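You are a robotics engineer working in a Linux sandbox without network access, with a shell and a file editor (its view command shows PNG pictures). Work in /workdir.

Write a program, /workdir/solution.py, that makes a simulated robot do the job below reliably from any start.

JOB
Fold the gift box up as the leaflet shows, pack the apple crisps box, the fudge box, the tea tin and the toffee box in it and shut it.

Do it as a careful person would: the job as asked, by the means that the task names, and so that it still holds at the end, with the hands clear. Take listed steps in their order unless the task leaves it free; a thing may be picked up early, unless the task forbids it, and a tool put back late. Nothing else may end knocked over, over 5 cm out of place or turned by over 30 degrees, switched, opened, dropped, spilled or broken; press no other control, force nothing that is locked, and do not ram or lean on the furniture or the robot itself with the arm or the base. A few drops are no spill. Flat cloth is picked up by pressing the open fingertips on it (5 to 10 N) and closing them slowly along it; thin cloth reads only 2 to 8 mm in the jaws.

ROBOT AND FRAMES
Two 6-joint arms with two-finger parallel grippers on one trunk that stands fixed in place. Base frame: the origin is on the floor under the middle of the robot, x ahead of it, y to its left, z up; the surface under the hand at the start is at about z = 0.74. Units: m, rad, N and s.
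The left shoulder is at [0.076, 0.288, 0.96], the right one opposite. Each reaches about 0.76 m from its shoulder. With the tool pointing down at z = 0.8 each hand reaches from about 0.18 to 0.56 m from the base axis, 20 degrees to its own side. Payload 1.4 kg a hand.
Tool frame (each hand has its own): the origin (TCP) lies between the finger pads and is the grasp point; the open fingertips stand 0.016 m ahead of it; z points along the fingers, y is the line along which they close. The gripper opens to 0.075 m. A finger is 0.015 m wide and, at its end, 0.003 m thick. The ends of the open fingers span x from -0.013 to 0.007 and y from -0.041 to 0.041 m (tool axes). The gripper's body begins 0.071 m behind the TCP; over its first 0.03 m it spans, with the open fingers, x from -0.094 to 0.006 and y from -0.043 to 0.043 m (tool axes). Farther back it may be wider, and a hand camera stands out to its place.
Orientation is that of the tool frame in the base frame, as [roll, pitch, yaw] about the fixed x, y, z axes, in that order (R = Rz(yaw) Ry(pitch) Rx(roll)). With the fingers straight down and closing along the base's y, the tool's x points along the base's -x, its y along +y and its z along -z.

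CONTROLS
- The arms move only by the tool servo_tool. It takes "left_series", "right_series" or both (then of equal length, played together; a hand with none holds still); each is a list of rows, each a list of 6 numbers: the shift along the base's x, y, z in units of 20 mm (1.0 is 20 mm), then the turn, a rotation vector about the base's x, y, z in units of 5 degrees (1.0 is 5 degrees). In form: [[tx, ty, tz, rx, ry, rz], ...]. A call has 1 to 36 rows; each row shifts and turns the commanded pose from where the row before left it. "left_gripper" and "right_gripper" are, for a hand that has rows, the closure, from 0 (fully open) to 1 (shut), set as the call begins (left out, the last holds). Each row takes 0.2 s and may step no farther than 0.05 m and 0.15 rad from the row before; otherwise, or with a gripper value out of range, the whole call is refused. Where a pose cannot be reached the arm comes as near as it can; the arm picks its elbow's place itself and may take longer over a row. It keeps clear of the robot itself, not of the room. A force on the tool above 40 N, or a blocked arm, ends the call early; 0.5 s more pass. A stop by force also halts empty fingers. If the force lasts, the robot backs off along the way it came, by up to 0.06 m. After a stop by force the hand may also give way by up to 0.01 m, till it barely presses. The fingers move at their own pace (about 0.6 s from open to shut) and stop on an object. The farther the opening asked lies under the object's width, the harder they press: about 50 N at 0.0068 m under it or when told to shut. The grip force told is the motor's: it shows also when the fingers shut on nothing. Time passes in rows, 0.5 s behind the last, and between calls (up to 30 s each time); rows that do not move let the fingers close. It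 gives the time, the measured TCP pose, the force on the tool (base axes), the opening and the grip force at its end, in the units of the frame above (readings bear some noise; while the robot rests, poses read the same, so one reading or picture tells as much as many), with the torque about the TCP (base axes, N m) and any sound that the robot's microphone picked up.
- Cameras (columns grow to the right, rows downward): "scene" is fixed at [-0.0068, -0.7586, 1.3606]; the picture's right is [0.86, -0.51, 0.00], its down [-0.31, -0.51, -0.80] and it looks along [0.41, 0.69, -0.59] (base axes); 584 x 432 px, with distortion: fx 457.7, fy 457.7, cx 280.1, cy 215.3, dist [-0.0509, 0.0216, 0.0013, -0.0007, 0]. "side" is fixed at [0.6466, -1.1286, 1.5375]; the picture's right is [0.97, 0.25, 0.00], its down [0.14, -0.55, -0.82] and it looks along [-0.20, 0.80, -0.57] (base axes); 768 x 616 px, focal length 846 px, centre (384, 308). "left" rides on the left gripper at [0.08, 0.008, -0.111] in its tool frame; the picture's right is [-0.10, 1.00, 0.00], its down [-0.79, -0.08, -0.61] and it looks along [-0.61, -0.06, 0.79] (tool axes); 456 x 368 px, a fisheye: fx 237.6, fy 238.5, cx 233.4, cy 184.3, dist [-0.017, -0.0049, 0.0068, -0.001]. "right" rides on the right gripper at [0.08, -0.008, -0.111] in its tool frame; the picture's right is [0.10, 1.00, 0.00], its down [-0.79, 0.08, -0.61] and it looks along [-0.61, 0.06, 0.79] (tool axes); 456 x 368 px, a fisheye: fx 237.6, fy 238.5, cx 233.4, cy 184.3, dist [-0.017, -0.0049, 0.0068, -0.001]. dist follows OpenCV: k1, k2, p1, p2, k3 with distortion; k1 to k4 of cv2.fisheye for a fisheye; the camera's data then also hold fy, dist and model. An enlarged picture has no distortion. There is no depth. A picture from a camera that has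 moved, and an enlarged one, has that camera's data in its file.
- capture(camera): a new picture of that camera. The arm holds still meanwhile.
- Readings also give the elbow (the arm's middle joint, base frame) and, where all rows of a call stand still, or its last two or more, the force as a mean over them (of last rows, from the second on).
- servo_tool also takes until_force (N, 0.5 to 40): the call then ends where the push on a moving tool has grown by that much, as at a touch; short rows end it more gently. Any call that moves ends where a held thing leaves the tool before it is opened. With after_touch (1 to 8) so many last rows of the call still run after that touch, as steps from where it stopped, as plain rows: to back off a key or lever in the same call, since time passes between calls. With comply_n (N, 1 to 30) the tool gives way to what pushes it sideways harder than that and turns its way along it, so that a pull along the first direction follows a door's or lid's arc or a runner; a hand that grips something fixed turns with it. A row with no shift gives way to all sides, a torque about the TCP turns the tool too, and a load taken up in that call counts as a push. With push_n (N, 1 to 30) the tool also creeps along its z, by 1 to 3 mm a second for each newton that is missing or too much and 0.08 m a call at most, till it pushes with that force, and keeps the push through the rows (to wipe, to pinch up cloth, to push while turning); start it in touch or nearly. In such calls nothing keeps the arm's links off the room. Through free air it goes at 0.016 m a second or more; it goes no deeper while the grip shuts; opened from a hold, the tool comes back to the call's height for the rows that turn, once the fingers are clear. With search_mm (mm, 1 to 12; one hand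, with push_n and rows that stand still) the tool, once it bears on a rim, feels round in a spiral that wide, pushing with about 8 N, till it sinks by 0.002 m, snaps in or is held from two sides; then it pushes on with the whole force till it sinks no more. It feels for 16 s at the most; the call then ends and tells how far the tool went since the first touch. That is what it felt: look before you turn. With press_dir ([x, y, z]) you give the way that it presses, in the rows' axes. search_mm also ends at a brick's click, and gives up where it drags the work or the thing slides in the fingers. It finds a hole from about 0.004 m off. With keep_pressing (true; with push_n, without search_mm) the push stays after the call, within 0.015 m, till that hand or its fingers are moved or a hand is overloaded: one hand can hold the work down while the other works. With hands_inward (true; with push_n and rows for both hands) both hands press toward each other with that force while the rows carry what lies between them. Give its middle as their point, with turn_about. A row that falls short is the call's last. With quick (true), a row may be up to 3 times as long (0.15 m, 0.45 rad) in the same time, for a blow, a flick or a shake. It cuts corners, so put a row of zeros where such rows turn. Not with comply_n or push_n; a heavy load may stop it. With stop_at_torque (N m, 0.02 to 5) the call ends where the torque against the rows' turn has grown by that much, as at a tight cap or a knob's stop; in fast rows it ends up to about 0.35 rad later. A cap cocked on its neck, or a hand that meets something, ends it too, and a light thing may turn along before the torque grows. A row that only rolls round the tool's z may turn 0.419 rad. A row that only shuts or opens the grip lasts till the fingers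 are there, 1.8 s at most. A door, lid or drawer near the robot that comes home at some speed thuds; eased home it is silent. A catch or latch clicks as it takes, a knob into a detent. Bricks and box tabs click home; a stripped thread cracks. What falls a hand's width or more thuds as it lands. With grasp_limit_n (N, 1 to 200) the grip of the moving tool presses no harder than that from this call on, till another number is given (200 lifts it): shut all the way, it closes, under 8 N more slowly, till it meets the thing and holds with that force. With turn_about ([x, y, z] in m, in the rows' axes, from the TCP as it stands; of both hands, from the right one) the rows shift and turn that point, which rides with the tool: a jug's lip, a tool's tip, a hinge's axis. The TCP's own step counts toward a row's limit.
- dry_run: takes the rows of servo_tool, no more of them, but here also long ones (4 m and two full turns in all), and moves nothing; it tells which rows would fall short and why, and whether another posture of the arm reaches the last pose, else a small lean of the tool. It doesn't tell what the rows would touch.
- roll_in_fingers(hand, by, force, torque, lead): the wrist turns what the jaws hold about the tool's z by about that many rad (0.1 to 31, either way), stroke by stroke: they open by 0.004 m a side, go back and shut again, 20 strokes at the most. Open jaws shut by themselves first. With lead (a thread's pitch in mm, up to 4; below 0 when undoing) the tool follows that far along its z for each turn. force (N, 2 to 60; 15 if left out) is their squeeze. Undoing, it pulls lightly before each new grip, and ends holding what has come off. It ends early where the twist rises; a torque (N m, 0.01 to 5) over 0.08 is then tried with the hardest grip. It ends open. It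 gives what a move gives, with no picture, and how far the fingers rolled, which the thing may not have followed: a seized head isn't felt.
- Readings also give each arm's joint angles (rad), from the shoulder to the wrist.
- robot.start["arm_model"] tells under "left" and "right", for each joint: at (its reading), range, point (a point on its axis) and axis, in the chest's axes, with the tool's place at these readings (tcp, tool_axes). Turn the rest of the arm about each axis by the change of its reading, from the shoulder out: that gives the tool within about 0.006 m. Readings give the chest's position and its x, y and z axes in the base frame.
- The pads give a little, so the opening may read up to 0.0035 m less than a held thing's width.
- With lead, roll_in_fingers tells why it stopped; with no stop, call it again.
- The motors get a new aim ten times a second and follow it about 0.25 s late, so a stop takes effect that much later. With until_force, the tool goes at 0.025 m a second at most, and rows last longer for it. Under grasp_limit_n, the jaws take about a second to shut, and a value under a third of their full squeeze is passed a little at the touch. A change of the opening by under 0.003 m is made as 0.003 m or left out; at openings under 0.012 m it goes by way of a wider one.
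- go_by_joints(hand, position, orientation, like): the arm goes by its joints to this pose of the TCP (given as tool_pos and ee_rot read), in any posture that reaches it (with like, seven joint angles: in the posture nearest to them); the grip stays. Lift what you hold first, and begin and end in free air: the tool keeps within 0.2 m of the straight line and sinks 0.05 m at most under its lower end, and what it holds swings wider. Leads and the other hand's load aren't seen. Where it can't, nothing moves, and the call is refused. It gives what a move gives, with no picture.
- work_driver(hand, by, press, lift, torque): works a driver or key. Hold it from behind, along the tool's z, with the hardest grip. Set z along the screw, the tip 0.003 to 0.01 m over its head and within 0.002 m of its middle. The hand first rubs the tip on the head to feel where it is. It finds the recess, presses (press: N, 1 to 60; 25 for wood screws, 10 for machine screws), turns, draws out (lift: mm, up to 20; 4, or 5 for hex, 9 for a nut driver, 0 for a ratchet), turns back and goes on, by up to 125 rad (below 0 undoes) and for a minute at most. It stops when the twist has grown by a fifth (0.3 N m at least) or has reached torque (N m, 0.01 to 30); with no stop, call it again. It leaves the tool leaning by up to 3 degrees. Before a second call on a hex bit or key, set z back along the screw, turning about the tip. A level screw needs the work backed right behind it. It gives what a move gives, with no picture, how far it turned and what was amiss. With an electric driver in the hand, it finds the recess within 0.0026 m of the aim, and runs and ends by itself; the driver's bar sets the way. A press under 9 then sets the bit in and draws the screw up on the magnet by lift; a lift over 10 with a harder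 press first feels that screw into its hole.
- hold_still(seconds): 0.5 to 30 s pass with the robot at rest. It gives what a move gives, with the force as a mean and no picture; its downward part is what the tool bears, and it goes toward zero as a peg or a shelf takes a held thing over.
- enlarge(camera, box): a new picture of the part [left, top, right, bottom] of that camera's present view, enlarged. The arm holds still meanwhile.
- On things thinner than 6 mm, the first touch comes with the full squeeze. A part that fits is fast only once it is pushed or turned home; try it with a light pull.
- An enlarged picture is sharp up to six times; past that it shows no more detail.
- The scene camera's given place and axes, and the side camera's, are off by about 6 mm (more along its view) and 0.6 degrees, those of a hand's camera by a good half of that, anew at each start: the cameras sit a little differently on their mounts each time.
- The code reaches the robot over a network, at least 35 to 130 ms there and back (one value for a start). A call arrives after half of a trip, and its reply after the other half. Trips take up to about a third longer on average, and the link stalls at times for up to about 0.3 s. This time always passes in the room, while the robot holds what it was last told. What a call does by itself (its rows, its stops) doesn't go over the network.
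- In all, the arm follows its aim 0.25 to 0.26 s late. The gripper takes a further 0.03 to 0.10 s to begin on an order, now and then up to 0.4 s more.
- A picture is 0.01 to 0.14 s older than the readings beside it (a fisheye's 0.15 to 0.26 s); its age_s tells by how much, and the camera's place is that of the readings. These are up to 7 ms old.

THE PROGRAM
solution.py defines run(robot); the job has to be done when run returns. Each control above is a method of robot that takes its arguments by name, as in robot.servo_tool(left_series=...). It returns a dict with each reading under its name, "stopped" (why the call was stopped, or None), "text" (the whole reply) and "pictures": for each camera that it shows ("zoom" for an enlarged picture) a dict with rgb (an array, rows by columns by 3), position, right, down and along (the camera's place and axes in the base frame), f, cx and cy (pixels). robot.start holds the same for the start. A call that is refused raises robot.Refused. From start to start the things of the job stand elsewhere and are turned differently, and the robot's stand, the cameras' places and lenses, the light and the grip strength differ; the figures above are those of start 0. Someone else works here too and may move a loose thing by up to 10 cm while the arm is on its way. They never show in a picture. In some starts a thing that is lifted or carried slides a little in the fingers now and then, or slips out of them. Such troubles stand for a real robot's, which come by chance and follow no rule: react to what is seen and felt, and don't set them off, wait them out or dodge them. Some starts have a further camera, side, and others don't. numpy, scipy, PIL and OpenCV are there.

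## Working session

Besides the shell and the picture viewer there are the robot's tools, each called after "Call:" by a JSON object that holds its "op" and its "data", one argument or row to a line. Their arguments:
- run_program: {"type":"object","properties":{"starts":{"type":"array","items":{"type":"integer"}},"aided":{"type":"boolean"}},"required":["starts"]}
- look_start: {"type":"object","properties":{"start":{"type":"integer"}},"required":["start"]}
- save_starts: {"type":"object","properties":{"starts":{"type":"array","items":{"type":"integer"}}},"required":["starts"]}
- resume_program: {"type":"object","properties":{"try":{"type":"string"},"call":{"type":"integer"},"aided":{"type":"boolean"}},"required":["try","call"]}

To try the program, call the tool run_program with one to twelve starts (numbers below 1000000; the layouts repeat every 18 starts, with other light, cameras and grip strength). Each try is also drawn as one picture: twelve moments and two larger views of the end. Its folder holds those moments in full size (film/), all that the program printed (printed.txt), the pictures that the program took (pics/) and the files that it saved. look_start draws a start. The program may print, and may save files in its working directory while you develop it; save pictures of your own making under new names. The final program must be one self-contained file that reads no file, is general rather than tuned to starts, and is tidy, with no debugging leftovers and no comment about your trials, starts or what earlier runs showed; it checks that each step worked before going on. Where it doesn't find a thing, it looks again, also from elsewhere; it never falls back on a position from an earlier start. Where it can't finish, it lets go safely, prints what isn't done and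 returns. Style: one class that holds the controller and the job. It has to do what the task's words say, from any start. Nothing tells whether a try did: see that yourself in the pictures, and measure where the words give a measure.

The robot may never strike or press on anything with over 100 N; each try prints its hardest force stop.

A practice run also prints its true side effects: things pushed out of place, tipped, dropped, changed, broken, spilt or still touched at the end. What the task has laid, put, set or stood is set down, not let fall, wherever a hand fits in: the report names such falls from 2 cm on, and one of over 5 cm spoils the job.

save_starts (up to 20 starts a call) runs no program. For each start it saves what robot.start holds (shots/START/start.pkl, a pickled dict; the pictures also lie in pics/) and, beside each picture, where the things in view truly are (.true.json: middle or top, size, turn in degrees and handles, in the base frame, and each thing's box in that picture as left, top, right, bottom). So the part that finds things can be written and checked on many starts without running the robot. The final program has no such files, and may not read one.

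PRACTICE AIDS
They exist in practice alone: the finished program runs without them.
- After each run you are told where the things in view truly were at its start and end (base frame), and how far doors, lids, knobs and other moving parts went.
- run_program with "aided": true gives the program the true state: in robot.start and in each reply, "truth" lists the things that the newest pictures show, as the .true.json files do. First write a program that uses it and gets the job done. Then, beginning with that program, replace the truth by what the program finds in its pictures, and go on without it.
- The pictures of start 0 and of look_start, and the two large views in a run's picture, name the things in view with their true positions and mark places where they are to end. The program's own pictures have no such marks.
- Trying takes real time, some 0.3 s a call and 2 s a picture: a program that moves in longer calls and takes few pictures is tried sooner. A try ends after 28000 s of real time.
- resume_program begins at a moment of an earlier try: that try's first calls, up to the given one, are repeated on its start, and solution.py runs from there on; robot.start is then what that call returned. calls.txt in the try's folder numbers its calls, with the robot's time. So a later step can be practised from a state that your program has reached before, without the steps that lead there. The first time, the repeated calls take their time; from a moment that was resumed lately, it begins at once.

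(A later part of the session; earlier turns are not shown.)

Call:
{"op": "run_program", "data": {
  "starts": [0,1,3,5,10,12],
  "aided": true
}}

```text
start 0: the program ran to its end; ended at 817 s after 484 calls; force stops 0; side effects: gift box right front ear is still touched; gift box right back ear is still touched; picture: runs/090_start0/film.png
truly, at the start (base frame, m): gift box middle [0.342, -0.112, 0.741], turned -74.0 degrees; apple crisps box middle [0.467, 0.264, 0.755], turned 56.0 degrees; gift box inside top [0.346, -0.111, 0.743], turned -74.0 degrees; fudge box middle [0.469, 0.147, 0.753], turned 85.0 degrees; tea tin middle [0.338, -0.477, 0.756], turned -158.0 degrees; toffee box middle [0.572, -0.274, 0.752], turned 176.0 degrees; gift box left wall top middle [0.296, 0.052, 0.741], turned to 0.0 degrees (shut 90.0, open 0.0); gift box left inner wall middle [0.287, 0.085, 0.741], turned to 0.0 degrees (shut 90.0, open 0.0); gift box left outer wall middle [0.306, 0.018, 0.741], turned to 0.0 degrees (shut 90.0, open 0.0); gift box left back ear middle [0.396, 0.036, 0.741], turned to 0.0 degrees (shut 90.0, open 0.0); gift box left front ear middle [0.219, -0.014, 0.741], turned to -0.0 degrees (shut 90.0, open 0.0); gift box right front ear middle [0.287, -0.259, 0.741], turned to -0.0 degrees (shut 90.0, open 0.0); gift box right outer wall middle [0.378, -0.242, 0.741], turned to 0.0 degrees (shut 90.0, open 0.0); gift box left lid wing middle [0.489, 0.049, 0.741], turned to 0.0 degrees (shut 90.0, open 0.0); gift box right wall top middle [0.387, -0.275, 0.741], turned to 0.0 degrees (shut 90.0, open 0.0); gift box back wall middle [0.431, -0.087, 0.741], turned to -0.0 degrees (shut 90.0, open 0.0)
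truly, at the end (base frame, m): gift box middle [0.418, -0.007, 0.742], turned -104.0 degrees; apple crisps box middle [0.293, 0.447, 0.755], turned -54.0 degrees; gift box inside top [0.422, -0.008, 0.743], turned -104.0 degrees; fudge box middle [0.4, 0.448, 0.753], turned -54.0 degrees; tea tin middle [0.338, -0.477, 0.756], turned -158.0 degrees; toffee box middle [0.436, -0.431, 0.752], turned -126.0 degrees; gift box right front ear middle [0.362, -0.095, 0.771], turned to 92.7 degrees (shut 90.0, open 0.0); gift box right outer wall middle [0.387, -0.134, 0.758], turned to 30.7 degrees (shut 90.0, open 0.0); gift box right back ear middle [0.427, -0.11, 0.771], turned to 93.3 degrees (shut 90.0, open 0.0); gift box right wall top middle [0.38, -0.161, 0.777], turned to 32.6 degrees (shut 90.0, open 0.0); gift box left lid wing middle [0.505, 0.09, 0.866], turned to -1.5 degrees (shut 90.0, open 0.0); gift box left inner wall middle [0.445, 0.101, 0.806], turned to 69.0 degrees (shut 90.0, open 0.0); gift box right inner wall middle [0.377, -0.175, 0.808], turned to 3.9 degrees (shut 90.0, open 0.0); gift box left wall top middle [0.452, 0.131, 0.795], turned to 44.9 degrees (shut 90.0, open 0.0); gift box left front ear middle [0.41, 0.098, 0.772], turned to 89.6 degrees (shut 90.0, open 0.0); gift box front wall middle [0.359, 0.008, 0.773], turned to 91.4 degrees (shut 90.0, open 0.0)
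truly, parts that move: gift box left wall top turns from 90 (shut) to 0 (open) degrees: 0 at the start, 0 to 103.2 on the way, 44.9 at the end; gift box left inner wall turns from 90 (shut) to 0 (open) degrees: 0 at the start, -1.6 to 115.7 on the way, 69 at the end; gift box left outer wall turns from 90 (shut) to 0 (open) degrees: 0 at the start, -4.1 to 90.4 on the way, 89.9 at the end; gift box left back ear turns from 90 (shut) to 0 (open) degrees: 0 at the start, 0 to 172 on the way, 89.8 at the end; gift box left front ear turns from 90 (shut) to 0 (open) degrees: -0 at the start, -71.9 to 172 on the way, 89.6 at the end; gift box right front ear turns from 90 (shut) to 0 (open) degrees: -0 at the start, -71.9 to 172 on the way, 92.7 at the end; gift box right outer wall turns from 90 (shut) to 0 (open) degrees: 0 at the start, 0 to 86.2 on the way, 30.7 at the end; gift box left lid wing turns from 90 (shut) to 0 (open) degrees: 0 at the start, -3.7 to 0 on the way, -1.5 at the end
er up: lwt=71 rfe=90 liw=8 row=30 rbe=89 low=83 lfe=90 rwt=33 lbe=91 llw=-4 | err 2 1 -0.1 tilt 0 gaps 42.0 2.4
  [418] rolled: liw=92 low=89 lfe=90 rfe=90 lwt=70 row=30 rbe=89 lbe=90 rwt=33 riw=4 | err 2 -0 -1.1 tilt 0 gaps 23.2 2.4
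  [421] squeezed: low=90 liw=111 rfe=91 lbe=90 row=31 lwt=69 lfe=90 rbe=91 rwt=33 riw=4 | err 6 -3 -3.1 tilt 0 gaps 8.8 2.4
  [428] latched 0: low=90 liw=110 rfe=91 lbe=90 row=31 lwt=69 lfe=90 rbe=91 rwt=33 riw=4 | err 6 -3 -3.1 tilt 0 gaps 29.6 2.4
  [432] fit l n 268 417 -11 -11.5 moved 5 -2 -2.5 outer+1=50(1) | err 1.2 -0.9 -0.6 rfe=91 row=31 rbe=91 rwt=33 riw=4 fw=91 bw=91 lwt=45
  [436] funnel: liw=66 lwt=45 rfe=91 row=31 rbe=91 low=53 lfe=89 rwt=33 lbe=90 riw=4 | err 1 -1 -0.6 tilt 0 gaps 58.0 2.4
  [440] outer up: lwt=45 rfe=91 row=31 liw=66 rbe=91 low=90 lfe=90 rwt=33 lbe=90 riw=4 | err 2 -1 -0.6 tilt 0 gaps 42.4 2.4
  [445] rolled: liw=93 lfe=90 low=89 rfe=91 row=31 lwt=70 rbe=91 lbe=90 rwt=33 riw=4 | err 2 -2 -0.6 tilt 0 gaps 25.6 2.4
  [448] squeezed: low=90 liw=111 rfe=92 lbe=90 row=31 lfe=90 lwt=69 rbe=92 rwt=33 riw=4 | err 4 -3 -1.6 tilt 0 gaps 8.8 2.4
  [455] latched 0: low=89 liw=98 lbe=90 rfe=92 row=31 lwt=68 lfe=90 rbe=92 rwt=33 riw=4 | err 3 -3 -1.6 tilt 1 gaps 30.0 2.4
  [459] fit l n 259 418 -14 -12.9 moved 1 -3 -1.4 outer+1=50(1) | err 1.4 0.2 -0.2 rfe=92 row=31 rbe=92 rwt=33 riw=4 fw=91 bw=91 lwt=45
  [463] funnel: liw=66 lwt=45 rfe=92 row=31 rbe=92 low=54 lfe=89 rwt=33 lbe=89 riw=4 | err 0 0 -0.2 tilt 1 gaps 58.0 2.4
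  [467] outer up: lwt=42 rfe=92 row=31 liw=66 rbe=92 low=90 lfe=90 rwt=33 lbe=90 riw=4 | err 2 -0 -0.2 tilt 0 gaps 42.4 2.4
  [472] rolled: liw=103 low=89 lfe=90 rfe=92 row=31 lwt=58 rbe=92 lbe=90 rwt=33 riw=4 | err 1 0 -0.2 tilt 0 gaps 25.6 2.4
  [475] squeezed: low=90 liw=116 lbe=90 rfe=92 row=31 lwt=64 lfe=90 rbe=93 rwt=33 riw=4 | err 4 -3 -2.2 tilt 0 gaps 8.8 2.4
  [482] latched 0: low=90 liw=103 lbe=90 rfe=92 row=31 lwt=65 lfe=90 rbe=93 rwt=33 riw=4 | err 4 -3 -2.2 tilt 0 gaps 29.6 2.4
Traceback (most recent call last):
  File "solution.py", line 1576, in go
    getattr(s, name)(*args)
    ~~~~~~~~~~~~~~~~^^^^^^^
  File "solution.py", line 1244, in roll_sides
    self.close_side(first)
    ~~~~~~~~~~~~~~~^^^^^^^
  File "solution.py", line 1232, in close_side
    raise RuntimeError('the tabs of a side wall did not click')
RuntimeError: the tabs of a side wall did not click

  [484] failed: rfe=93 row=31 rbe=93 rwt=33 liw=69 riw=4 lwt=45 lfe=90 fw=91 | err 4 -3 -2.2 tilt 0 gaps 75.2 2.4

start 1: the program ran to its end; ended at 1230 s after 795 calls; force stops 3, the hardest at 42 N; side effects: none; picture: runs/090_start1/film.png
truly, at the start (base frame, m): gift box middle [0.353, 0.136, 0.741], turned -106.0 degrees; apple crisps box middle [0.522, 0.425, 0.755], turned -43.0 degrees; gift box inside top [0.357, 0.135, 0.743], turned -106.0 degrees; fudge box middle [0.54, 0.287, 0.753], turned 6.0 degrees; tea tin middle [0.472, -0.351, 0.756], turned 117.0 degrees; toffee box middle [0.602, -0.275, 0.752], turned -156.0 degrees; gift box left outer wall middle [0.391, 0.265, 0.741], turned to 0.0 degrees (shut 90.0, open 0.0); gift box left front ear middle [0.301, 0.284, 0.741], turned to -0.0 degrees (shut 90.0, open 0.0); gift box left wall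 top middle [0.401, 0.299, 0.741], turned to 0.0 degrees (shut 90.0, open 0.0); gift box left inner wall middle [0.411, 0.332, 0.741], turned to 0.0 degrees (shut 90.0, open 0.0); gift box front wall middle [0.264, 0.162, 0.741], turned to 0.0 degrees (shut 90.0, open 0.0); gift box left back ear middle [0.477, 0.232, 0.741], turned to 0.0 degrees (shut 90.0, open 0.0); gift box back wall middle [0.443, 0.11, 0.741], turned to -0.0 degrees (shut 90.0, open 0.0); gift box left lid wing middle [0.564, 0.194, 0.741], turned to 0.0 degrees (shut 90.0, open 0.0); gift box right front ear middle [0.23, 0.039, 0.741], turned to -0.0 degrees (shut 90.0, open 0.0); gift box right outer wall middle [0.315, 0.006, 0.741], turned to 0.0 degrees (shut 90.0, open 0.0)
truly, at the end (base frame, m): gift box middle [0.433, 0.007, 0.741], turned -89.0 degrees; apple crisps box middle [0.468, 0.051, 0.758], turned -87.0 degrees; gift box inside top [0.437, 0.007, 0.743], turned -89.0 degrees; fudge box middle [0.47, -0.025, 0.756], turned -90.0 degrees; tea tin middle [0.416, -0.03, 0.759], turned -94.0 degrees; toffee box middle [0.414, 0.042, 0.755], turned -90.0 degrees; gift box right wall top middle [0.435, -0.093, 0.805], turned to 82.4 degrees (shut 90.0, open 0.0); gift box left wall top middle [0.43, 0.108, 0.804], turned to 93.6 degrees (shut 90.0, open 0.0); gift box right front ear middle [0.401, -0.094, 0.772], turned to 89.5 degrees (shut 90.0, open 0.0); gift box left front ear middle [0.396, 0.107, 0.772], turned to 89.5 degrees (shut 90.0, open 0.0); gift box right outer wall middle [0.435, -0.096, 0.773], turned to 89.6 degrees (shut 90.0, open 0.0); gift box left outer wall middle [0.43, 0.111, 0.773], turned to 89.6 degrees (shut 90.0, open 0.0); gift box right inner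 wall middle [0.435, -0.089, 0.774], turned to 96.9 degrees (shut 90.0, open 0.0); gift box left inner wall middle [0.43, 0.104, 0.773], turned to 85.7 degrees (shut 90.0, open 0.0); gift box right lid wing middle [0.435, -0.085, 0.779], turned to 89.0 degrees (shut 90.0, open 0.0); gift box left lid wing middle [0.431, 0.1, 0.779], turned to 89.0 degrees (shut 90.0, open 0.0)
truly, parts that move: gift box left outer wall turns from 90 (shut) to 0 (open) degrees: 0 at the start, -2.1 to 90.4 on the way, 89.6 at the end; gift box left front ear turns from 90 (shut) to 0 (open) degrees: -0 at the start, -74.7 to 172 on the way, 89.5 at the end; gift box left wall top turns from 90 (shut) to 0 (open) degrees: 0 at the start, 0 to 108.9 on the way, 93.6 at the end; gift box left inner wall turns from 90 (shut) to 0 (open) degrees: 0 at the start, -1.6 to 111 on the way, 85.7 at the end; gift box front wall turns from 90 (shut) to 0 (open) degrees: 0 at the start, 0 to 160.5 on the way, 89.2 at the end; gift box left back ear turns from 90 (shut) to 0 (open) degrees: 0 at the start, 0 to 172 on the way, 89.6 at the end; gift box back wall turns from 90 (shut) to 0 (open) degrees: -0 at the start, -0 to 92.2 on the way, 91.2 at the end; gift box left lid wing turns from 90 (shut) to 0 (open) degrees: 0 at the start, -2.6 to 90.8 on the way, 89 at the end
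438, 0.756] 138.0 0 gaps 74.6 74.6
  [701] sight tea tin misfit 0.121 [ 295. -444.  142.] true [0.297, -0.439, 0.756] 137.0 0 gaps 74.6 43.8
  [707] set down: fw=90 riw=97 rfe=90 row=90 rwt=82 rbe=90 bw=89 liw=99 lfe=90 | err -4 -2 -0.0 tilt 0 gaps 74.6 43.8
    down r tip [-21.9 -40.7  23.7] F [0.8 0.5 1.2] gap 43.8
  [712] fit r n 190 408 -6 -6.1 moved -6 -2 0.4  | err -0.2 0.4 -1.4 rwt=82 rfe=90 riw=97 row=90 fw=89 rbe=90 bw=90
  seen tea tin 0.2508918
  [715] packed: rwt=82 rfe=90 riw=97 row=90 fw=89 rbe=90 bw=90 | err -0 0 -1.4 tilt 0 gaps 74.6 74.8
  [719] sight toffee box misfit 0.012 [ 399. -450.   54.] true [0.399, -0.442, 0.752] -125.0 0 gaps 74.6 74.8
  [722] sight toffee box misfit 0.010 [ 398. -450.   55.] true [0.399, -0.442, 0.752] -125.0 0 gaps 74.6 74.8
  [728] sight toffee box misfit 0.015 [ 397. -449.   55.] true [0.397, -0.441, 0.752] -125.0 0 gaps 74.6 39.5
  [735] set down: fw=89 liw=99 lfe=90 low=90 lwt=80 lbe=90 bw=90 riw=97 rfe=90 | err -0 0 -1.4 tilt 0 gaps 74.6 39.5
    down r tip [-18.2  37.1  16.5] F [ 0.2 -0.2  0.9] gap 39.5
  [740] fit r n 195 406 -6 -4.8 moved -2 0 1.3  | err -0.9 1.3 -0.8 rwt=82 rfe=90 riw=97 row=90 fw=89 rbe=90 bw=90
  seen toffee box 0.36035162
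  [743] packed: rwt=82 rfe=90 riw=97 row=90 fw=89 rbe=90 bw=90 | err -1 1 -0.8 tilt 0 gaps 74.6 74.5
== pack_items  call 744  t=1143
  [748] fit l n 472 412 -9 -4.3 moved 7 -4 0.5 lid=1(0) | err -7.7 5.0 -1.2 lwt=81 lbe=90 rwt=82 low=90 liw=99 row=90
  [756] fit r n 450 406 -2 -5.2 moved -7 7 -0.9 lid=1(0) | err -1.1 -2.2 -1.3 lwt=81 lbe=90 low=90 liw=99 lfe=90 bw=90
  [761] wings: llw=91 rlw=95 lwt=81 rwt=82 lfe=90 rfe=90 liw=99 riw=97 low=90 row=90 | err -2 1 1.5 tilt 0 gaps 2.1 2.0
  [767] fit r n 268 431 3 1.7 moved -4 3 1.7 lid=51(0) | err 1.5 -0.3 -0.3 llw=91 lwt=81 lfe=90 liw=99 low=90 lbe=90 fw=90 lid=50 tf=-6 bw=91
  [774] propped: lfe=90 llw=88 lwt=82 liw=99 low=90 lbe=90 rlw=88 lid=48 fw=90 | err 2 -1 -1.3 tilt 0 gaps 0.0 64.0
  [781] flap: lfe=90 llw=88 lwt=94 rlw=88 tf=118 low=90 liw=86 rwt=82 lid=54 rfe=90 | err 2 -1 -1.3 tilt 0 gaps 0.0 36.8
  [785] carried: rlw=89 rwt=82 rfe=90 tf=115 riw=97 lid=76 row=90 fw=89 lwt=94 lfe=90 | err 2 -1 -1.3 tilt 0 gaps 0.0 36.8
  [790] shut: lwt=94 lfe=90 rwt=82 low=90 llw=89 liw=86 lid=91 rfe=90 rlw=89 lbe=90 | err 2 -1 -1.3 tilt 0 gaps 0.0 60.3
  [794] fit r n 434 433 4 1.4 moved 2 1 -0.3 lid=87(0) | err 1.0 -2.5 -1.0 rwt=82 row=90 riw=97 rlw=89 rfe=90 rbe=90 lid=91 bw=91 tf=89 fw=89
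== shut_lid  call 795  t=1230

start 3: the program ran to its end; ended at 931 s after 562 calls; force stops 1, the hardest at 42 N; side effects: gift box is still touched; gift box right front ear is still touched; picture: runs/090_start3/film.png
truly, at the start (base frame, m): gift box middle [0.404, -0.202, 0.741], turned -60.0 degrees; apple crisps box middle [0.638, 0.273, 0.755], turned -42.0 degrees; gift box inside top [0.408, -0.2, 0.743], turned -60.0 degrees; fudge box middle [0.512, 0.107, 0.753], turned 18.0 degrees; tea tin middle [0.645, -0.379, 0.756], turned 169.0 degrees; toffee box middle [0.626, -0.567, 0.752], turned 85.0 degrees; gift box right front ear middle [0.389, -0.358, 0.741], turned to -0.0 degrees (shut 90.0, open 0.0); gift box front wall middle [0.324, -0.249, 0.741], turned to 0.0 degrees (shut 90.0, open 0.0); gift box right wall top middle [0.49, -0.349, 0.741], turned to 0.0 degrees (shut 90.0, open 0.0); gift box right inner wall middle [0.507, -0.378, 0.741], turned to 0.0 degrees (shut 90.0, open 0.0); gift box right outer wall middle [0.472, -0.319, 0.741], turned to 0.0 degrees (shut 90.0, open 0.0)
truly, at the end (base frame, m): gift box middle [0.431, -0.062, 0.741], turned -123.0 degrees; apple crisps box middle [0.353, 0.433, 0.755], turned 127.0 degrees; gift box inside top [0.434, -0.064, 0.743], turned -123.0 degrees; fudge box middle [0.453, 0.465, 0.753], turned -57.0 degrees; tea tin middle [0.433, -0.48, 0.756], turned -125.0 degrees; toffee box middle [0.343, -0.485, 0.752], turned -125.0 degrees; gift box right front ear middle [0.352, -0.114, 0.772], turned to 119.5 degrees (shut 90.0, open 0.0); gift box right outer wall middle [0.359, -0.174, 0.752], turned to 20.0 degrees (shut 90.0, open 0.0); gift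 box left inner wall middle [0.505, 0.054, 0.817], turned to 1.3 degrees (shut 90.0, open 0.0); gift box front wall middle [0.378, -0.028, 0.773], turned to 88.4 degrees (shut 90.0, open 0.0); gift box right back ear middle [0.43, -0.18, 0.782], turned to 88.7 degrees (shut 90.0, open 0.0); gift box right wall top middle [0.342, -0.2, 0.766], turned to 32.3 degrees (shut 90.0, open 0.0); gift box left wall top middle [0.512, 0.065, 0.786], turned to 70.6 degrees (shut 90.0, open 0.0); gift box left front ear middle [0.455, 0.041, 0.772], turned to 90.1 degrees (shut 90.0, open 0.0); gift box left outer wall middle [0.5, 0.046, 0.762], turned to 40.4 degrees (shut 90.0, open 0.0); gift box right inner wall middle [0.332, -0.216, 0.794], turned to 4.3 degrees (shut 90.0, open 0.0)
truly, parts that move: gift box right front ear turns from 90 (shut) to 0 (open) degrees: -0 at the start, -75.4 to 172 on the way, 119.5 at the end; gift box front wall turns from 90 (shut) to 0 (open) degrees: 0 at the start, 0 to 160.7 on the way, 88.4 at the end; gift box right wall top turns from 90 (shut) to 0 (open) degrees: 0 at the start, 0 to 93.4 on the way, 32.3 at the end; gift box right inner wall turns from 90 (shut) to 0 (open) degrees: 0 at the start, 0 to 18.3 on the way, 4.3 at the end; gift box right outer wall turns from 90 (shut) to 0 (open) degrees: 0 at the start, 0 to 85.8 on the way, 20 at the end; gift box left inner wall turns from 90 (shut) to 0 (open) degrees: 0 at the start, -3.6 to 7.7 on the way, 1.3 at the end; gift box left front ear turns from 90 (shut) to 0 (open) degrees: -0 at the start, -75.4 to 172 on the way, 90.1 at the end; gift box right back ear turns from 90 (shut) to 0 (open) degrees: 0 at the start, 0 to 172 on the way, 88.7 at the end
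4 | err 1 -3 -0.5 tilt 0 gaps 41.5 2.2
  [517] rolled: rfe=101 lwt=79 liw=3 row=19 low=92 lfe=152 rwt=32 rbe=89 lbe=123 riw=4 | err 1 -3 -0.5 tilt 0 gaps 24.8 2.2
  !! call 518 servo_tool stopped in row 4 (left hand): the force on the tool passed its limit at 42 N (the readings are from after the stop); the commanded pose is now the measured one []
  [521] squeezed: rfe=107 lwt=80 liw=3 row=19 lbe=122 low=90 rbe=89 rwt=32 lfe=95 fw=88 | err 14 -12 -7.5 tilt 0 gaps 7.7 2.2
  !! call 523 servo_tool stopped in row 4 (left hand): the arm was blocked; the commanded pose is now the measured one []
  !! call 525 servo_tool stopped in row 13 (left hand): the arm was blocked; the commanded pose is now the measured one []
  !! call 527 servo_tool stopped in row 14 (left hand): the arm was blocked; the commanded pose is now the measured one []
  [531] latched 0: rfe=112 lwt=68 liw=-2 low=90 row=20 lbe=110 lfe=90 rbe=89 rwt=32 fw=88 | err 18 -20 -11.5 tilt 0 gaps 29.8 1.9
  [535] fit l n 146 443 -23 -25.6 moved 26 0 -11.3 outer+1=72(1) | err -9.1 -19.9 -0.2 rfe=112 row=20 rbe=89 rwt=32 fw=88 riw=4 bw=47 lwt=43 lfe=90
  [539] funnel: rfe=112 lwt=43 low=74 row=20 lfe=90 rbe=89 rwt=32 fw=88 lbe=95 | err -9 -20 -0.2 tilt 0 gaps 58.0 1.9
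  [543] outer up: rfe=112 lwt=66 low=91 lfe=95 liw=2 row=20 rbe=89 rwt=32 lbe=110 fw=88 | err -9 -20 -0.2 tilt 0 gaps 41.8 1.9
  [548] rolled: rfe=112 lwt=84 liw=-4 low=91 row=20 lfe=113 rbe=89 rwt=32 lbe=122 fw=88 | err -9 -20 -0.2 tilt 0 gaps 24.5 1.9
  [551] squeezed: lwt=73 rfe=120 low=57 row=20 lbe=95 lfe=90 rbe=89 fw=88 rwt=32 | err 4 -36 -10.2 tilt 0 gaps 8.7 2.2
  !! call 554 servo_tool stopped in row 4 (left hand): the arm was blocked; the commanded pose is now the measured one []
  !! call 556 servo_tool stopped in row 11 (left hand): the arm was blocked; the commanded pose is now the measured one []
  [560] latched 0: lwt=97 rfe=119 liw=2 low=32 row=20 lfe=90 fw=88 rbe=89 rwt=32 lbe=95 | err -10 -35 -6.2 tilt 0 gaps 29.8 2.2
Traceback (most recent call last):
  File "solution.py", line 1576, in go
    getattr(s, name)(*args)
    ~~~~~~~~~~~~~~~~^^^^^^^
  File "solution.py", line 1244, in roll_sides
    self.close_side(first)
    ~~~~~~~~~~~~~~~^^^^^^^
  File "solution.py", line 1232, in close_side
    raise RuntimeError('the tabs of a side wall did not click')
RuntimeError: the tabs of a side wall did not click

  [562] failed: rfe=120 row=20 fw=88 rbe=89 rwt=32 lwt=71 lfe=90 low=40 riw=4 | err -10 -36 -7.2 tilt 0 gaps 75.0 2.2

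start 5: the program ran to its end; ended at 589 s after 323 calls; force stops 0; side effects: gift box right back ear is still touched; gift box lid is still touched; picture: runs/090_start5/film.png
truly, at the start (base frame, m): gift box middle [0.304, -0.066, 0.741], turned -119.0 degrees; apple crisps box middle [0.404, 0.214, 0.755], turned -54.0 degrees; gift box inside top [0.307, -0.068, 0.743], turned -119.0 degrees; fudge box middle [0.554, 0.044, 0.753], turned 81.0 degrees; tea tin middle [0.42, -0.559, 0.756], turned -13.0 degrees; toffee box middle [0.413, -0.341, 0.752], turned -100.0 degrees; gift box right back ear middle [0.321, -0.222, 0.741], turned to 0.0 degrees (shut 90.0, open 0.0); gift box right wall top middle [0.22, -0.214, 0.741], turned to 0.0 degrees (shut 90.0, open 0.0); gift box right inner wall middle [0.204, -0.244, 0.741], turned to 0.0 degrees (shut 90.0, open 0.0); gift box right outer wall middle [0.238, -0.184, 0.741], turned to 0.0 degrees (shut 90.0, open 0.0); gift box right lid wing middle [0.409, -0.258, 0.741], turned to 0.0 degrees (shut 90.0, open 0.0); gift box left front ear middle [0.286, 0.09, 0.741], turned to -0.0 degrees (shut 90.0, open 0.0); gift box front wall middle [0.223, -0.021, 0.741], turned to 0.0 degrees (shut 90.0, open 0.0); gift box left outer wall middle [0.37, 0.052, 0.741], turned to 0.0 degrees (shut 90.0, open 0.0); gift box left wall top middle [0.387, 0.082, 0.741], turned to 0.0 degrees (shut 90.0, open 0.0); gift box back wall middle [0.385, -0.112, 0.741], turned to -0.0 degrees (shut 90.0, open 0.0)
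truly, at the end (base frame, m): gift box middle [0.41, -0.021, 0.741], turned -87.0 degrees; apple crisps box middle [0.301, 0.437, 0.755], turned -54.0 degrees; gift box inside top [0.414, -0.021, 0.743], turned -87.0 degrees; fudge box middle [0.409, 0.462, 0.753], turned -54.0 degrees; tea tin middle [0.42, -0.559, 0.756], turned -13.0 degrees; toffee box middle [0.299, -0.445, 0.752], turned -125.0 degrees; gift box right back ear middle [0.448, -0.117, 0.771], turned to 95.2 degrees (shut 90.0, open 0.0); gift box right outer wall middle [0.418, -0.156, 0.742], turned to 0.4 degrees (shut 90.0, open 0.0); gift box left front ear middle [0.365, 0.078, 0.775], turned to 86.0 degrees (shut 90.0, open 0.0); gift box right wall top middle [0.419, -0.191, 0.742], turned to -0.0 degrees (shut 90.0, open 0.0); gift box right lid wing middle [0.475, -0.133, 0.865], turned to -0.2 degrees (shut 90.0, open 0.0); gift box right front ear middle [0.335, -0.148, 0.769], turned to -36.8 degrees (shut 90.0, open 0.0); gift box left back ear middle [0.437, 0.081, 0.771], turned to 87.4 degrees (shut 90.0, open 0.0); gift box left lid wing middle [0.462, 0.097, 0.865], turned to -0.2 degrees (shut 90.0, open 0.0); gift box back wall middle [0.47, -0.018, 0.773], turned to 92.2 degrees (shut 90.0, open 0.0); gift box left outer wall middle [0.402, 0.113, 0.742], turned to 0.0 degrees (shut 90.0, open 0.0)
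truly, parts that move: gift box right back ear turns from 90 (shut) to 0 (open) degrees: 0 at the start, 0 to 172 on the way, 95.2 at the end; gift box right wall top turns from 90 (shut) to 0 (open) degrees: 0 at the start, 0 to 0 on the way, -0 at the end; gift box right inner wall turns from 90 (shut) to 0 (open) degrees: 0 at the start, 0 to 0 on the way, -0 at the end; gift box right outer wall turns from 90 (shut) to 0 (open) degrees: 0 at the start, 0 to 1 on the way, 0.4 at the end; gift box right lid wing turns from 90 (shut) to 0 (open) degrees: 0 at the start, -0.2 to 0 on the way, -0.2 at the end; gift box left front ear turns from 90 (shut) to 0 (open) degrees: -0 at the start, -77 to 145.5 on the way, 86 at the end; gift box front wall turns from 90 (shut) to 0 (open) degrees: 0 at the start, 0 to 160.9 on the way, 86.8 at the end; gift box left outer wall turns from 90 (shut) to 0 (open) degrees: 0 at the start, -4.2 to 0.3 on the way, 0 at the end
35] pried: fw=44 rbe=92 bw=45 lbe=88 | err -0 -1 -0.7 tilt 0 gaps 26.2 58.9
  [240] fit r n 151 422 -15 -19.0 moved -1 2 -0.3 front=16(1) | err 0.6 -3.0 -0.4 fw=17 rbe=92 bw=45 lbe=88
  [243] fit r n 167 421 -16 -18.9 moved -1 -1 0.2 front=17(2) | err 1.1 -2.0 -0.5 fw=17 rbe=92 bw=45 lbe=88
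  [249] pried: fw=63 rbe=92 bw=44 lbe=88 | err -1 -1 -0.5 tilt 0 gaps 26.2 55.0
  [254] fit r n 153 420 -14 -19.2 moved -1 2 -0.4 front=28(1) | err 0.6 -3.0 -0.2 fw=29 rbe=92 bw=44 lbe=88
  !! call 260 servo_tool stopped in row 3 (right hand): the held thing left the tool; the commanded pose is now the measured one []
  !! call 262 servo_tool stopped in row 3 (right hand): the held thing left the tool; the commanded pose is now the measured one []
  [265] pinched: fw=88 rbe=92 bw=43 lbe=88 | err -3 2 -0.2 tilt 0 gaps 26.2 2.2
  [270] overfolded: rfe=-77 fw=161 bw=43 rbe=92 lbe=88 lfe=-77 | err 0 1 -0.2 tilt 0 gaps 0.0 27.8
  [273] front wall: bw=43 fw=87 lbe=88 rbe=92 lfe=-38 rfe=-38 | err 0 1 -0.2 tilt 0 gaps 0.0 28.2
== front_wall  call 274  t=509
  [277] fit l n 181 425 -11 -19.2 moved 8 2 0.0 back=44(0) | err -8.1 -1.1 -0.2 lbe=88 bw=43 lfe=-38 fw=87
  [283] stroke: lbe=88 bw=81 lfe=-38 fw=86 | err 7 -7 1.6 tilt 0 gaps 1.9 28.2
  [286] fit r n 296 421 -6 2.5 moved 6 -6 2.5 back=81(0) | err 0.2 -0.6 -0.9 lbe=88 bw=81 lfe=-38 rfe=-38 rbe=92
  [295] stroke: rbe=90 rfe=-38 bw=92 lfe=-38 fw=86 | err 4 -8 -0.4 tilt 1 gaps 25.9 2.2
  [298] fit l n 162 416 -6 -0.3 moved 1 -6 -0.3  | err 2.0 -1.4 -0.2 rbe=90 rfe=-38 bw=92 lfe=-38 fw=86
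  [303] tucked: rbe=90 lfe=5 fw=95 rfe=-36 lbe=87 bw=92 | err 2 -2 -1.2 tilt 0 gaps 0.0 2.2
  [307] fit l n 131 421 -4 -4.3 moved 5 2 -4.0  | err 1.7 -1.3 -0.1 rbe=87 rfe=-36 bw=92 lfe=5 fw=87
  [312] tucked: rbe=92 lfe=50 lbe=87 rfe=-36 | err -4 -12 3.9 tilt 0 gaps 0.0 2.2
  [316] fit l n 133 417 -15 0.3 moved -3 -10 4.5  | err 0.1 -1.2 -0.7 rbe=92 rfe=-36 bw=92 lfe=12 fw=87
  [321] tucked: rbe=95 lfe=146 lbe=87 rfe=-36 bw=92 | err -5 -6 2.3 tilt 0 gaps 0.0 2.2
Traceback (most recent call last):
  File "solution.py", line 1576, in go
    getattr(s, name)(*args)
    ~~~~~~~~~~~~~~~~^^^^^^^
  File "solution.py", line 1146, in prepare_sides
    self.tuck_front_ear(hand)
    ~~~~~~~~~~~~~~~~~~~^^^^^^
  File "solution.py", line 1064, in tuck_front_ear
    raise RuntimeError('a front ear could not be folded in')
RuntimeError: a front ear could not be folded in

  [323] failed: rbe=95 lfe=86 rfe=-37 lbe=87 bw=92 | err -6 -5 2.3 tilt 0 gaps 33.9 2.2

start 10: the program ran to its end; ended at 271 s after 152 calls; force stops 0; side effects: none; picture: runs/090_start10/film.png
truly, at the start (base frame, m): gift box middle [0.45, -0.113, 0.741], turned -89.0 degrees; apple crisps box middle [0.632, 0.336, 0.755], turned 84.0 degrees; gift box inside top [0.454, -0.113, 0.743], turned -89.0 degrees; fudge box middle [0.504, 0.205, 0.753], turned -9.0 degrees; tea tin middle [0.453, -0.414, 0.756], turned 147.0 degrees; toffee box middle [0.737, -0.493, 0.752], turned -46.0 degrees; gift box right inner wall middle [0.453, -0.317, 0.741], turned to 0.0 degrees (shut 90.0, open 0.0); gift box right wall top middle [0.452, -0.283, 0.741], turned to 0.0 degrees (shut 90.0, open 0.0); gift box right front ear middle [0.36, -0.242, 0.741], turned to -0.0 degrees (shut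 90.0, open 0.0); gift box right outer wall middle [0.452, -0.248, 0.741], turned to 0.0 degrees (shut 90.0, open 0.0); gift box left inner wall middle [0.447, 0.091, 0.741], turned to 0.0 degrees (shut 90.0, open 0.0)
truly, at the end (base frame, m): gift box middle [0.45, -0.113, 0.741], turned -89.0 degrees; apple crisps box middle [0.393, 0.438, 0.755], turned -54.0 degrees; gift box inside top [0.454, -0.113, 0.743], turned -89.0 degrees; fudge box middle [0.495, 0.465, 0.753], turned 126.0 degrees; tea tin middle [0.393, -0.445, 0.756], turned -126.0 degrees; toffee box middle [0.803, -0.545, 0.752], turned -48.0 degrees; gift box right lid wing middle [0.637, -0.226, 0.741], turned to 0.0 degrees (shut 90.0, open 0.0); gift box right back ear middle [0.543, -0.239, 0.741], turned to 0.0 degrees (shut 90.0, open 0.0); gift box right inner wall middle [0.453, -0.317, 0.741], turned to 0.0 degrees (shut 90.0, open 0.0); gift box right wall top middle [0.452, -0.283, 0.741], turned to 0.0 degrees (shut 90.0, open 0.0); gift box right outer wall middle [0.452, -0.248, 0.741], turned to 0.0 degrees (shut 90.0, open 0.0); leaflet middle [0.86, -0.156, 0.873], turned -87.0 degrees; gift box left inner wall middle [0.447, 0.091, 0.741], turned to 0.0 degrees (shut 90.0, open 0.0); gift box tuck flap middle [0.722, -0.11, 0.741], turned to -0.0 degrees (shut 90.0, open 0.0); gift box lid middle [0.634, -0.111, 0.741], turned to -0.0 degrees (shut 90.0, open 0.0); gift box left wall top middle [0.448, 0.057, 0.741], turned to 0.0 degrees (shut 90.0, open 0.0)
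truly, parts that move: gift box right inner wall turns from 90 (shut) to 0 (open) degrees: 0 at the start, 0 to 0 on the way, 0 at the end; gift box right wall top turns from 90 (shut) to 0 (open) degrees: 0 at the start, 0 to 0 on the way, 0 at the end; gift box right front ear turns from 90 (shut) to 0 (open) degrees: -0 at the start, -0 to -0 on the way, -0 at the end; gift box right outer wall turns from 90 (shut) to 0 (open) degrees: 0 at the start, 0 to 0 on the way, 0 at the end; gift box left inner wall turns from 90 (shut) to 0 (open) degrees: 0 at the start, 0 to 0 on the way, 0 at the end; gift box left wall top turns from 90 (shut) to 0 (open) degrees: 0 at the start, 0 to 0 on the way, 0 at the end; gift box left front ear turns from 90 (shut) to 0 (open) degrees: -0 at the start, -0 to -0 on the way, -0 at the end; gift box left outer wall turns from 90 (shut) to 0 (open) degrees: 0 at the start, 0 to 0 on the way, 0 at the end
 true [0.504, 0.205, 0.753] -9.0 0 gaps 75.0 75.0
  [80] sight tea tin misfit 0.035 [ 449. -409.  145.] true [0.453, -0.414, 0.756] 147.0 0 gaps 75.0 75.0
  [80] sight toffee box misfit 0.026 [ 731. -489.  135.] true [0.737, -0.493, 0.752] -46.0 0 gaps 75.0 75.0
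  [81] surveyed:  | err 0 0 0.0 tilt 0 gaps 75.0 75.0
== survey  call 81  t=128
  [84] sight apple crisps box misfit 0.021 [632. 342.  83.] true [0.632, 0.336, 0.755] 84.0 0 gaps 75.0 75.0
  [87] sight apple crisps box misfit 0.015 [631. 342.  83.] true [0.632, 0.336, 0.755] 84.0 0 gaps 75.0 75.0
  [93] sight apple crisps box misfit 0.034 [631. 338.  67.] true [0.633, 0.332, 0.757] 68.0 5 gaps 43.5 75.0
  [101] sight apple crisps box misfit 0.017 [389. 446. 125.] true [0.393, 0.438, 0.755] -54.0 0 gaps 74.7 75.0
  [104] sight fudge box misfit 0.019 [502. 211. 170.] true [0.504, 0.205, 0.753] -9.0 0 gaps 74.7 75.0
  [107] sight fudge box misfit 0.012 [502. 212. 170.] true [0.504, 0.205, 0.753] -9.0 0 gaps 74.7 75.0
  [113] sight fudge box misfit 0.020 [501. 212. 170.] true [0.504, 0.206, 0.753] -9.0 0 gaps 40.8 75.0
  [120] sight fudge box misfit 0.017 [493. 473. 126.] true [0.495, 0.465, 0.753] 126.0 0 gaps 75.0 75.0
  [125] sight tea tin misfit 0.035 [ 449. -413.  146.] true [0.453, -0.414, 0.756] 147.0 0 gaps 75.0 75.0
  [128] sight tea tin misfit 0.034 [ 449. -413.  147.] true [0.453, -0.414, 0.756] 147.0 0 gaps 75.0 75.0
  [134] sight tea tin misfit 0.041 [ 448. -412.  -32.] true [0.453, -0.414, 0.756] 147.0 0 gaps 75.0 43.8
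  [141] sight tea tin misfit 0.031 [ 388. -444.   53.] true [0.393, -0.445, 0.756] -126.0 0 gaps 75.0 74.7
  [145] sight toffee box misfit 0.104 [ 737. -489.  140.] true [0.737, -0.493, 0.752] -46.0 0 gaps 75.0 74.7
  [148] sight toffee box misfit 0.016 [ 740. -496.  134.] true [0.737, -0.493, 0.752] -46.0 0 gaps 75.0 74.7
  [151] sight toffee box misfit 0.026 [ 812. -549.  130.] true [0.803, -0.545, 0.752] -48.0 0 gaps 75.0 74.7

    self.park(name)
    ~~~~~~~~~^^^^^^
  File "solution.py", line 772, in park
    offset, tool = self.pick(hand, name)
                   ~~~~~~~~~^^^^^^^^^^^^
  File "solution.py", line 740, in pick
    self.approach(hand, backed(self.grasp(hand, name)[0], 45 if near else 120), FULL_GAP, height=45)
                               ~~~~~~~~~~^^^^^^^^^^^^
  File "solution.py", line 733, in grasp
    raise RuntimeError('the %s is out of reach' % name)
RuntimeError: the toffee box is out of reach

  [152] failed:  | err 0 0 0.0 tilt 0 gaps 75.0 74.7

start 12: the program ran to its end; ended at 882 s after 527 calls; force stops 3, the hardest at 42 N; side effects: gift box is still touched; gift box right front ear is still touched; picture: runs/090_start12/film.png
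truly, at the start (base frame, m): gift box middle [0.255, 0.02, 0.741], turned -95.0 degrees; apple crisps box middle [0.466, 0.319, 0.755], turned -37.0 degrees; gift box inside top [0.259, 0.02, 0.743], turned -95.0 degrees; fudge box middle [0.405, 0.22, 0.753], turned -168.0 degrees; tea tin middle [0.362, -0.265, 0.756], turned -65.0 degrees; toffee box middle [0.541, -0.244, 0.752], turned 104.0 degrees; gift box right back ear middle [0.335, -0.115, 0.741], turned to 0.0 degrees (shut 90.0, open 0.0); gift box right outer wall middle [0.243, -0.114, 0.741], turned to 0.0 degrees (shut 90.0, open 0.0); gift box right wall top middle [0.24, -0.149, 0.741], turned to 0.0 degrees (shut 90.0, open 0.0); gift box right inner wall middle [0.237, -0.183, 0.741], turned to 0.0 degrees (shut 90.0, open 0.0); gift box right lid wing middle [0.429, -0.112, 0.741], turned to 0.0 degrees (shut 90.0, open 0.0); gift box back wall middle [0.348, 0.012, 0.741], turned to -0.0 degrees (shut 90.0, open 0.0); gift box left back ear middle [0.358, 0.139, 0.741], turned to 0.0 degrees (shut 90.0, open 0.0); gift box left outer wall middle [0.268, 0.155, 0.741], turned to 0.0 degrees (shut 90.0, open 0.0); gift box left wall top middle [0.271, 0.189, 0.741], turned to 0.0 degrees (shut 90.0, open 0.0); gift box right front ear middle [0.152, -0.098, 0.741], turned to -0.0 degrees (shut 90.0, open 0.0)
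truly, at the end (base frame, m): gift box middle [0.433, -0.055, 0.741], turned -110.0 degrees; apple crisps box middle [0.295, 0.442, 0.755], turned -54.0 degrees; gift box inside top [0.437, -0.056, 0.743], turned -110.0 degrees; fudge box middle [0.401, 0.441, 0.753], turned 126.0 degrees; tea tin middle [0.3, -0.445, 0.756], turned -125.0 degrees; toffee box middle [0.402, -0.477, 0.752], turned 55.0 degrees; gift box right front ear middle [0.369, -0.126, 0.771], turned to 112.0 degrees (shut 90.0, open 0.0); gift box right outer wall middle [0.386, -0.18, 0.749], turned to 14.1 degrees (shut 90.0, open 0.0); gift box left inner wall middle [0.488, 0.095, 0.793], turned to 1.7 degrees (shut 90.0, open 0.0); gift box right wall top middle [0.375, -0.211, 0.76], turned to 42.5 degrees (shut 90.0, open 0.0); gift box right back ear middle [0.459, -0.172, 0.782], turned to 88.2 degrees (shut 90.0, open 0.0); gift box front wall middle [0.376, -0.034, 0.773], turned to 91.5 degrees (shut 90.0, open 0.0); gift box left front ear middle [0.435, 0.048, 0.771], turned to 95.6 degrees (shut 90.0, open 0.0); gift box right inner wall middle [0.368, -0.228, 0.789], turned to 0.0 degrees (shut 90.0, open 0.0); gift box left wall top middle [0.49, 0.099, 0.759], turned to 83.8 degrees (shut 90.0, open 0.0); gift box left outer wall middle [0.479, 0.071, 0.748], turned to 12.7 degrees (shut 90.0, open 0.0)
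truly, parts that move: gift box right back ear turns from 90 (shut) to 0 (open) degrees: 0 at the start, 0 to 172 on the way, 88.2 at the end; gift box right outer wall turns from 90 (shut) to 0 (open) degrees: 0 at the start, 0 to 81.9 on the way, 14.1 at the end; gift box right wall top turns from 90 (shut) to 0 (open) degrees: 0 at the start, 0 to 105.8 on the way, 42.5 at the end; gift box right inner wall turns from 90 (shut) to 0 (open) degrees: 0 at the start, -2.1 to 7.4 on the way, 0 at the end; gift box right lid wing turns from 90 (shut) to 0 (open) degrees: 0 at the start, -1.5 to 0 on the way, -1.3 at the end; gift box back wall turns from 90 (shut) to 0 (open) degrees: -0 at the start, -0.1 to 92.2 on the way, 46.4 at the end; gift box left back ear turns from 90 (shut) to 0 (open) degrees: 0 at the start, 0 to 172 on the way, 94.7 at the end; gift box left outer wall turns from 90 (shut) to 0 (open) degrees: 0 at the start, -5.4 to 91.1 on the way, 12.7 at the end
op); the commanded pose is now the measured one []
  [463] squeezed: rfe=94 lwt=43 low=90 row=12 lfe=96 liw=2 lbe=99 rwt=43 rbe=88 | err 18 -21 -7.7 tilt 0 gaps 8.4 2.8
  [470] latched 0: rfe=95 low=91 lwt=49 row=12 lfe=112 rwt=43 lbe=102 liw=2 rbe=88 | err 18 -23 -8.7 tilt 0 gaps 29.8 2.8
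  [474] fit l n 209 417 -14 -5.2 moved 14 -10 -7.3 outer+1=62(0) | err -0.2 -16.0 0.6 rfe=96 row=13 rwt=43 rbe=88 fw=92 bw=47 liw=2 lwt=41
  [478] funnel: rfe=96 lwt=41 row=13 liw=2 low=67 lfe=96 rwt=43 rbe=88 lbe=94 | err -0 -16 0.6 tilt 0 gaps 58.0 2.9
  [482] outer up: rfe=96 lwt=63 row=13 low=91 liw=4 lfe=96 rwt=43 rbe=88 lbe=109 | err -0 -16 0.6 tilt 0 gaps 41.8 2.9
  [487] rolled: rfe=96 lwt=69 liw=9 row=13 low=90 lfe=96 rwt=43 rbe=88 lbe=116 | err -0 -16 0.6 tilt 0 gaps 25.1 2.9
  !! call 488 servo_tool stopped in row 4 (left hand): the force on the tool passed its limit at 42 N (the readings are from after the stop); the commanded pose is now the measured one []
  [491] squeezed: rfe=106 lwt=43 low=90 lfe=96 row=13 liw=2 lbe=99 rbe=88 rwt=43 fw=92 | err 23 -24 -12.4 tilt 0 gaps 8.3 2.8
  [498] latched 0: rfe=106 low=91 lwt=55 row=13 lfe=108 liw=2 rbe=88 rwt=43 lbe=104 fw=92 | err 22 -25 -12.4 tilt 0 gaps 29.9 2.8
  [502] fit l n 165 438 -24 -15.8 moved 21 -10 -10.5 outer+1=67(1) | err -3.8 -18.2 0.1 rfe=107 row=14 rwt=43 rbe=88 fw=92 bw=46 liw=2 lwt=41
  [506] funnel: rfe=107 lwt=41 liw=2 row=14 low=66 lfe=96 rwt=43 rbe=88 fw=92 lbe=94 | err -4 -18 0.1 tilt 0 gaps 58.0 2.9
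  [510] outer up: lwt=64 rfe=107 low=90 liw=4 lfe=96 row=14 rwt=43 rbe=88 lbe=110 fw=92 | err -4 -18 0.1 tilt 0 gaps 41.9 2.9
  [515] rolled: rfe=107 lwt=70 liw=7 row=14 low=90 lfe=96 rbe=88 rwt=43 lbe=116 fw=91 | err -4 -18 0.1 tilt 0 gaps 24.5 2.9
  [518] squeezed: rfe=111 lwt=65 liw=2 row=14 low=67 lbe=94 rbe=88 lfe=96 rwt=43 fw=91 | err 9 -26 -8.9 tilt 0 gaps 9.0 2.8
  [525] latched 0: rfe=112 liw=10 lwt=157 row=14 lfe=102 lbe=95 rbe=88 rwt=42 fw=91 | err -0 -29 -4.9 tilt 0 gaps 29.5 3.0
Traceback (most recent call last):
  File "solution.py", line 1576, in go
    getattr(s, name)(*args)
    ~~~~~~~~~~~~~~~~^^^^^^^
  File "solution.py", line 1244, in roll_sides
    self.close_side(first)
    ~~~~~~~~~~~~~~~^^^^^^^
  File "solution.py", line 1232, in close_side
    raise RuntimeError('the tabs of a side wall did not click')
RuntimeError: the tabs of a side wall did not click

  [527] failed: rfe=112 row=14 liw=2 rwt=42 rbe=88 fw=91 lfe=96 lwt=84 low=13 | err -0 -29 -4.9 tilt 0 gaps 74.9 3.0
```

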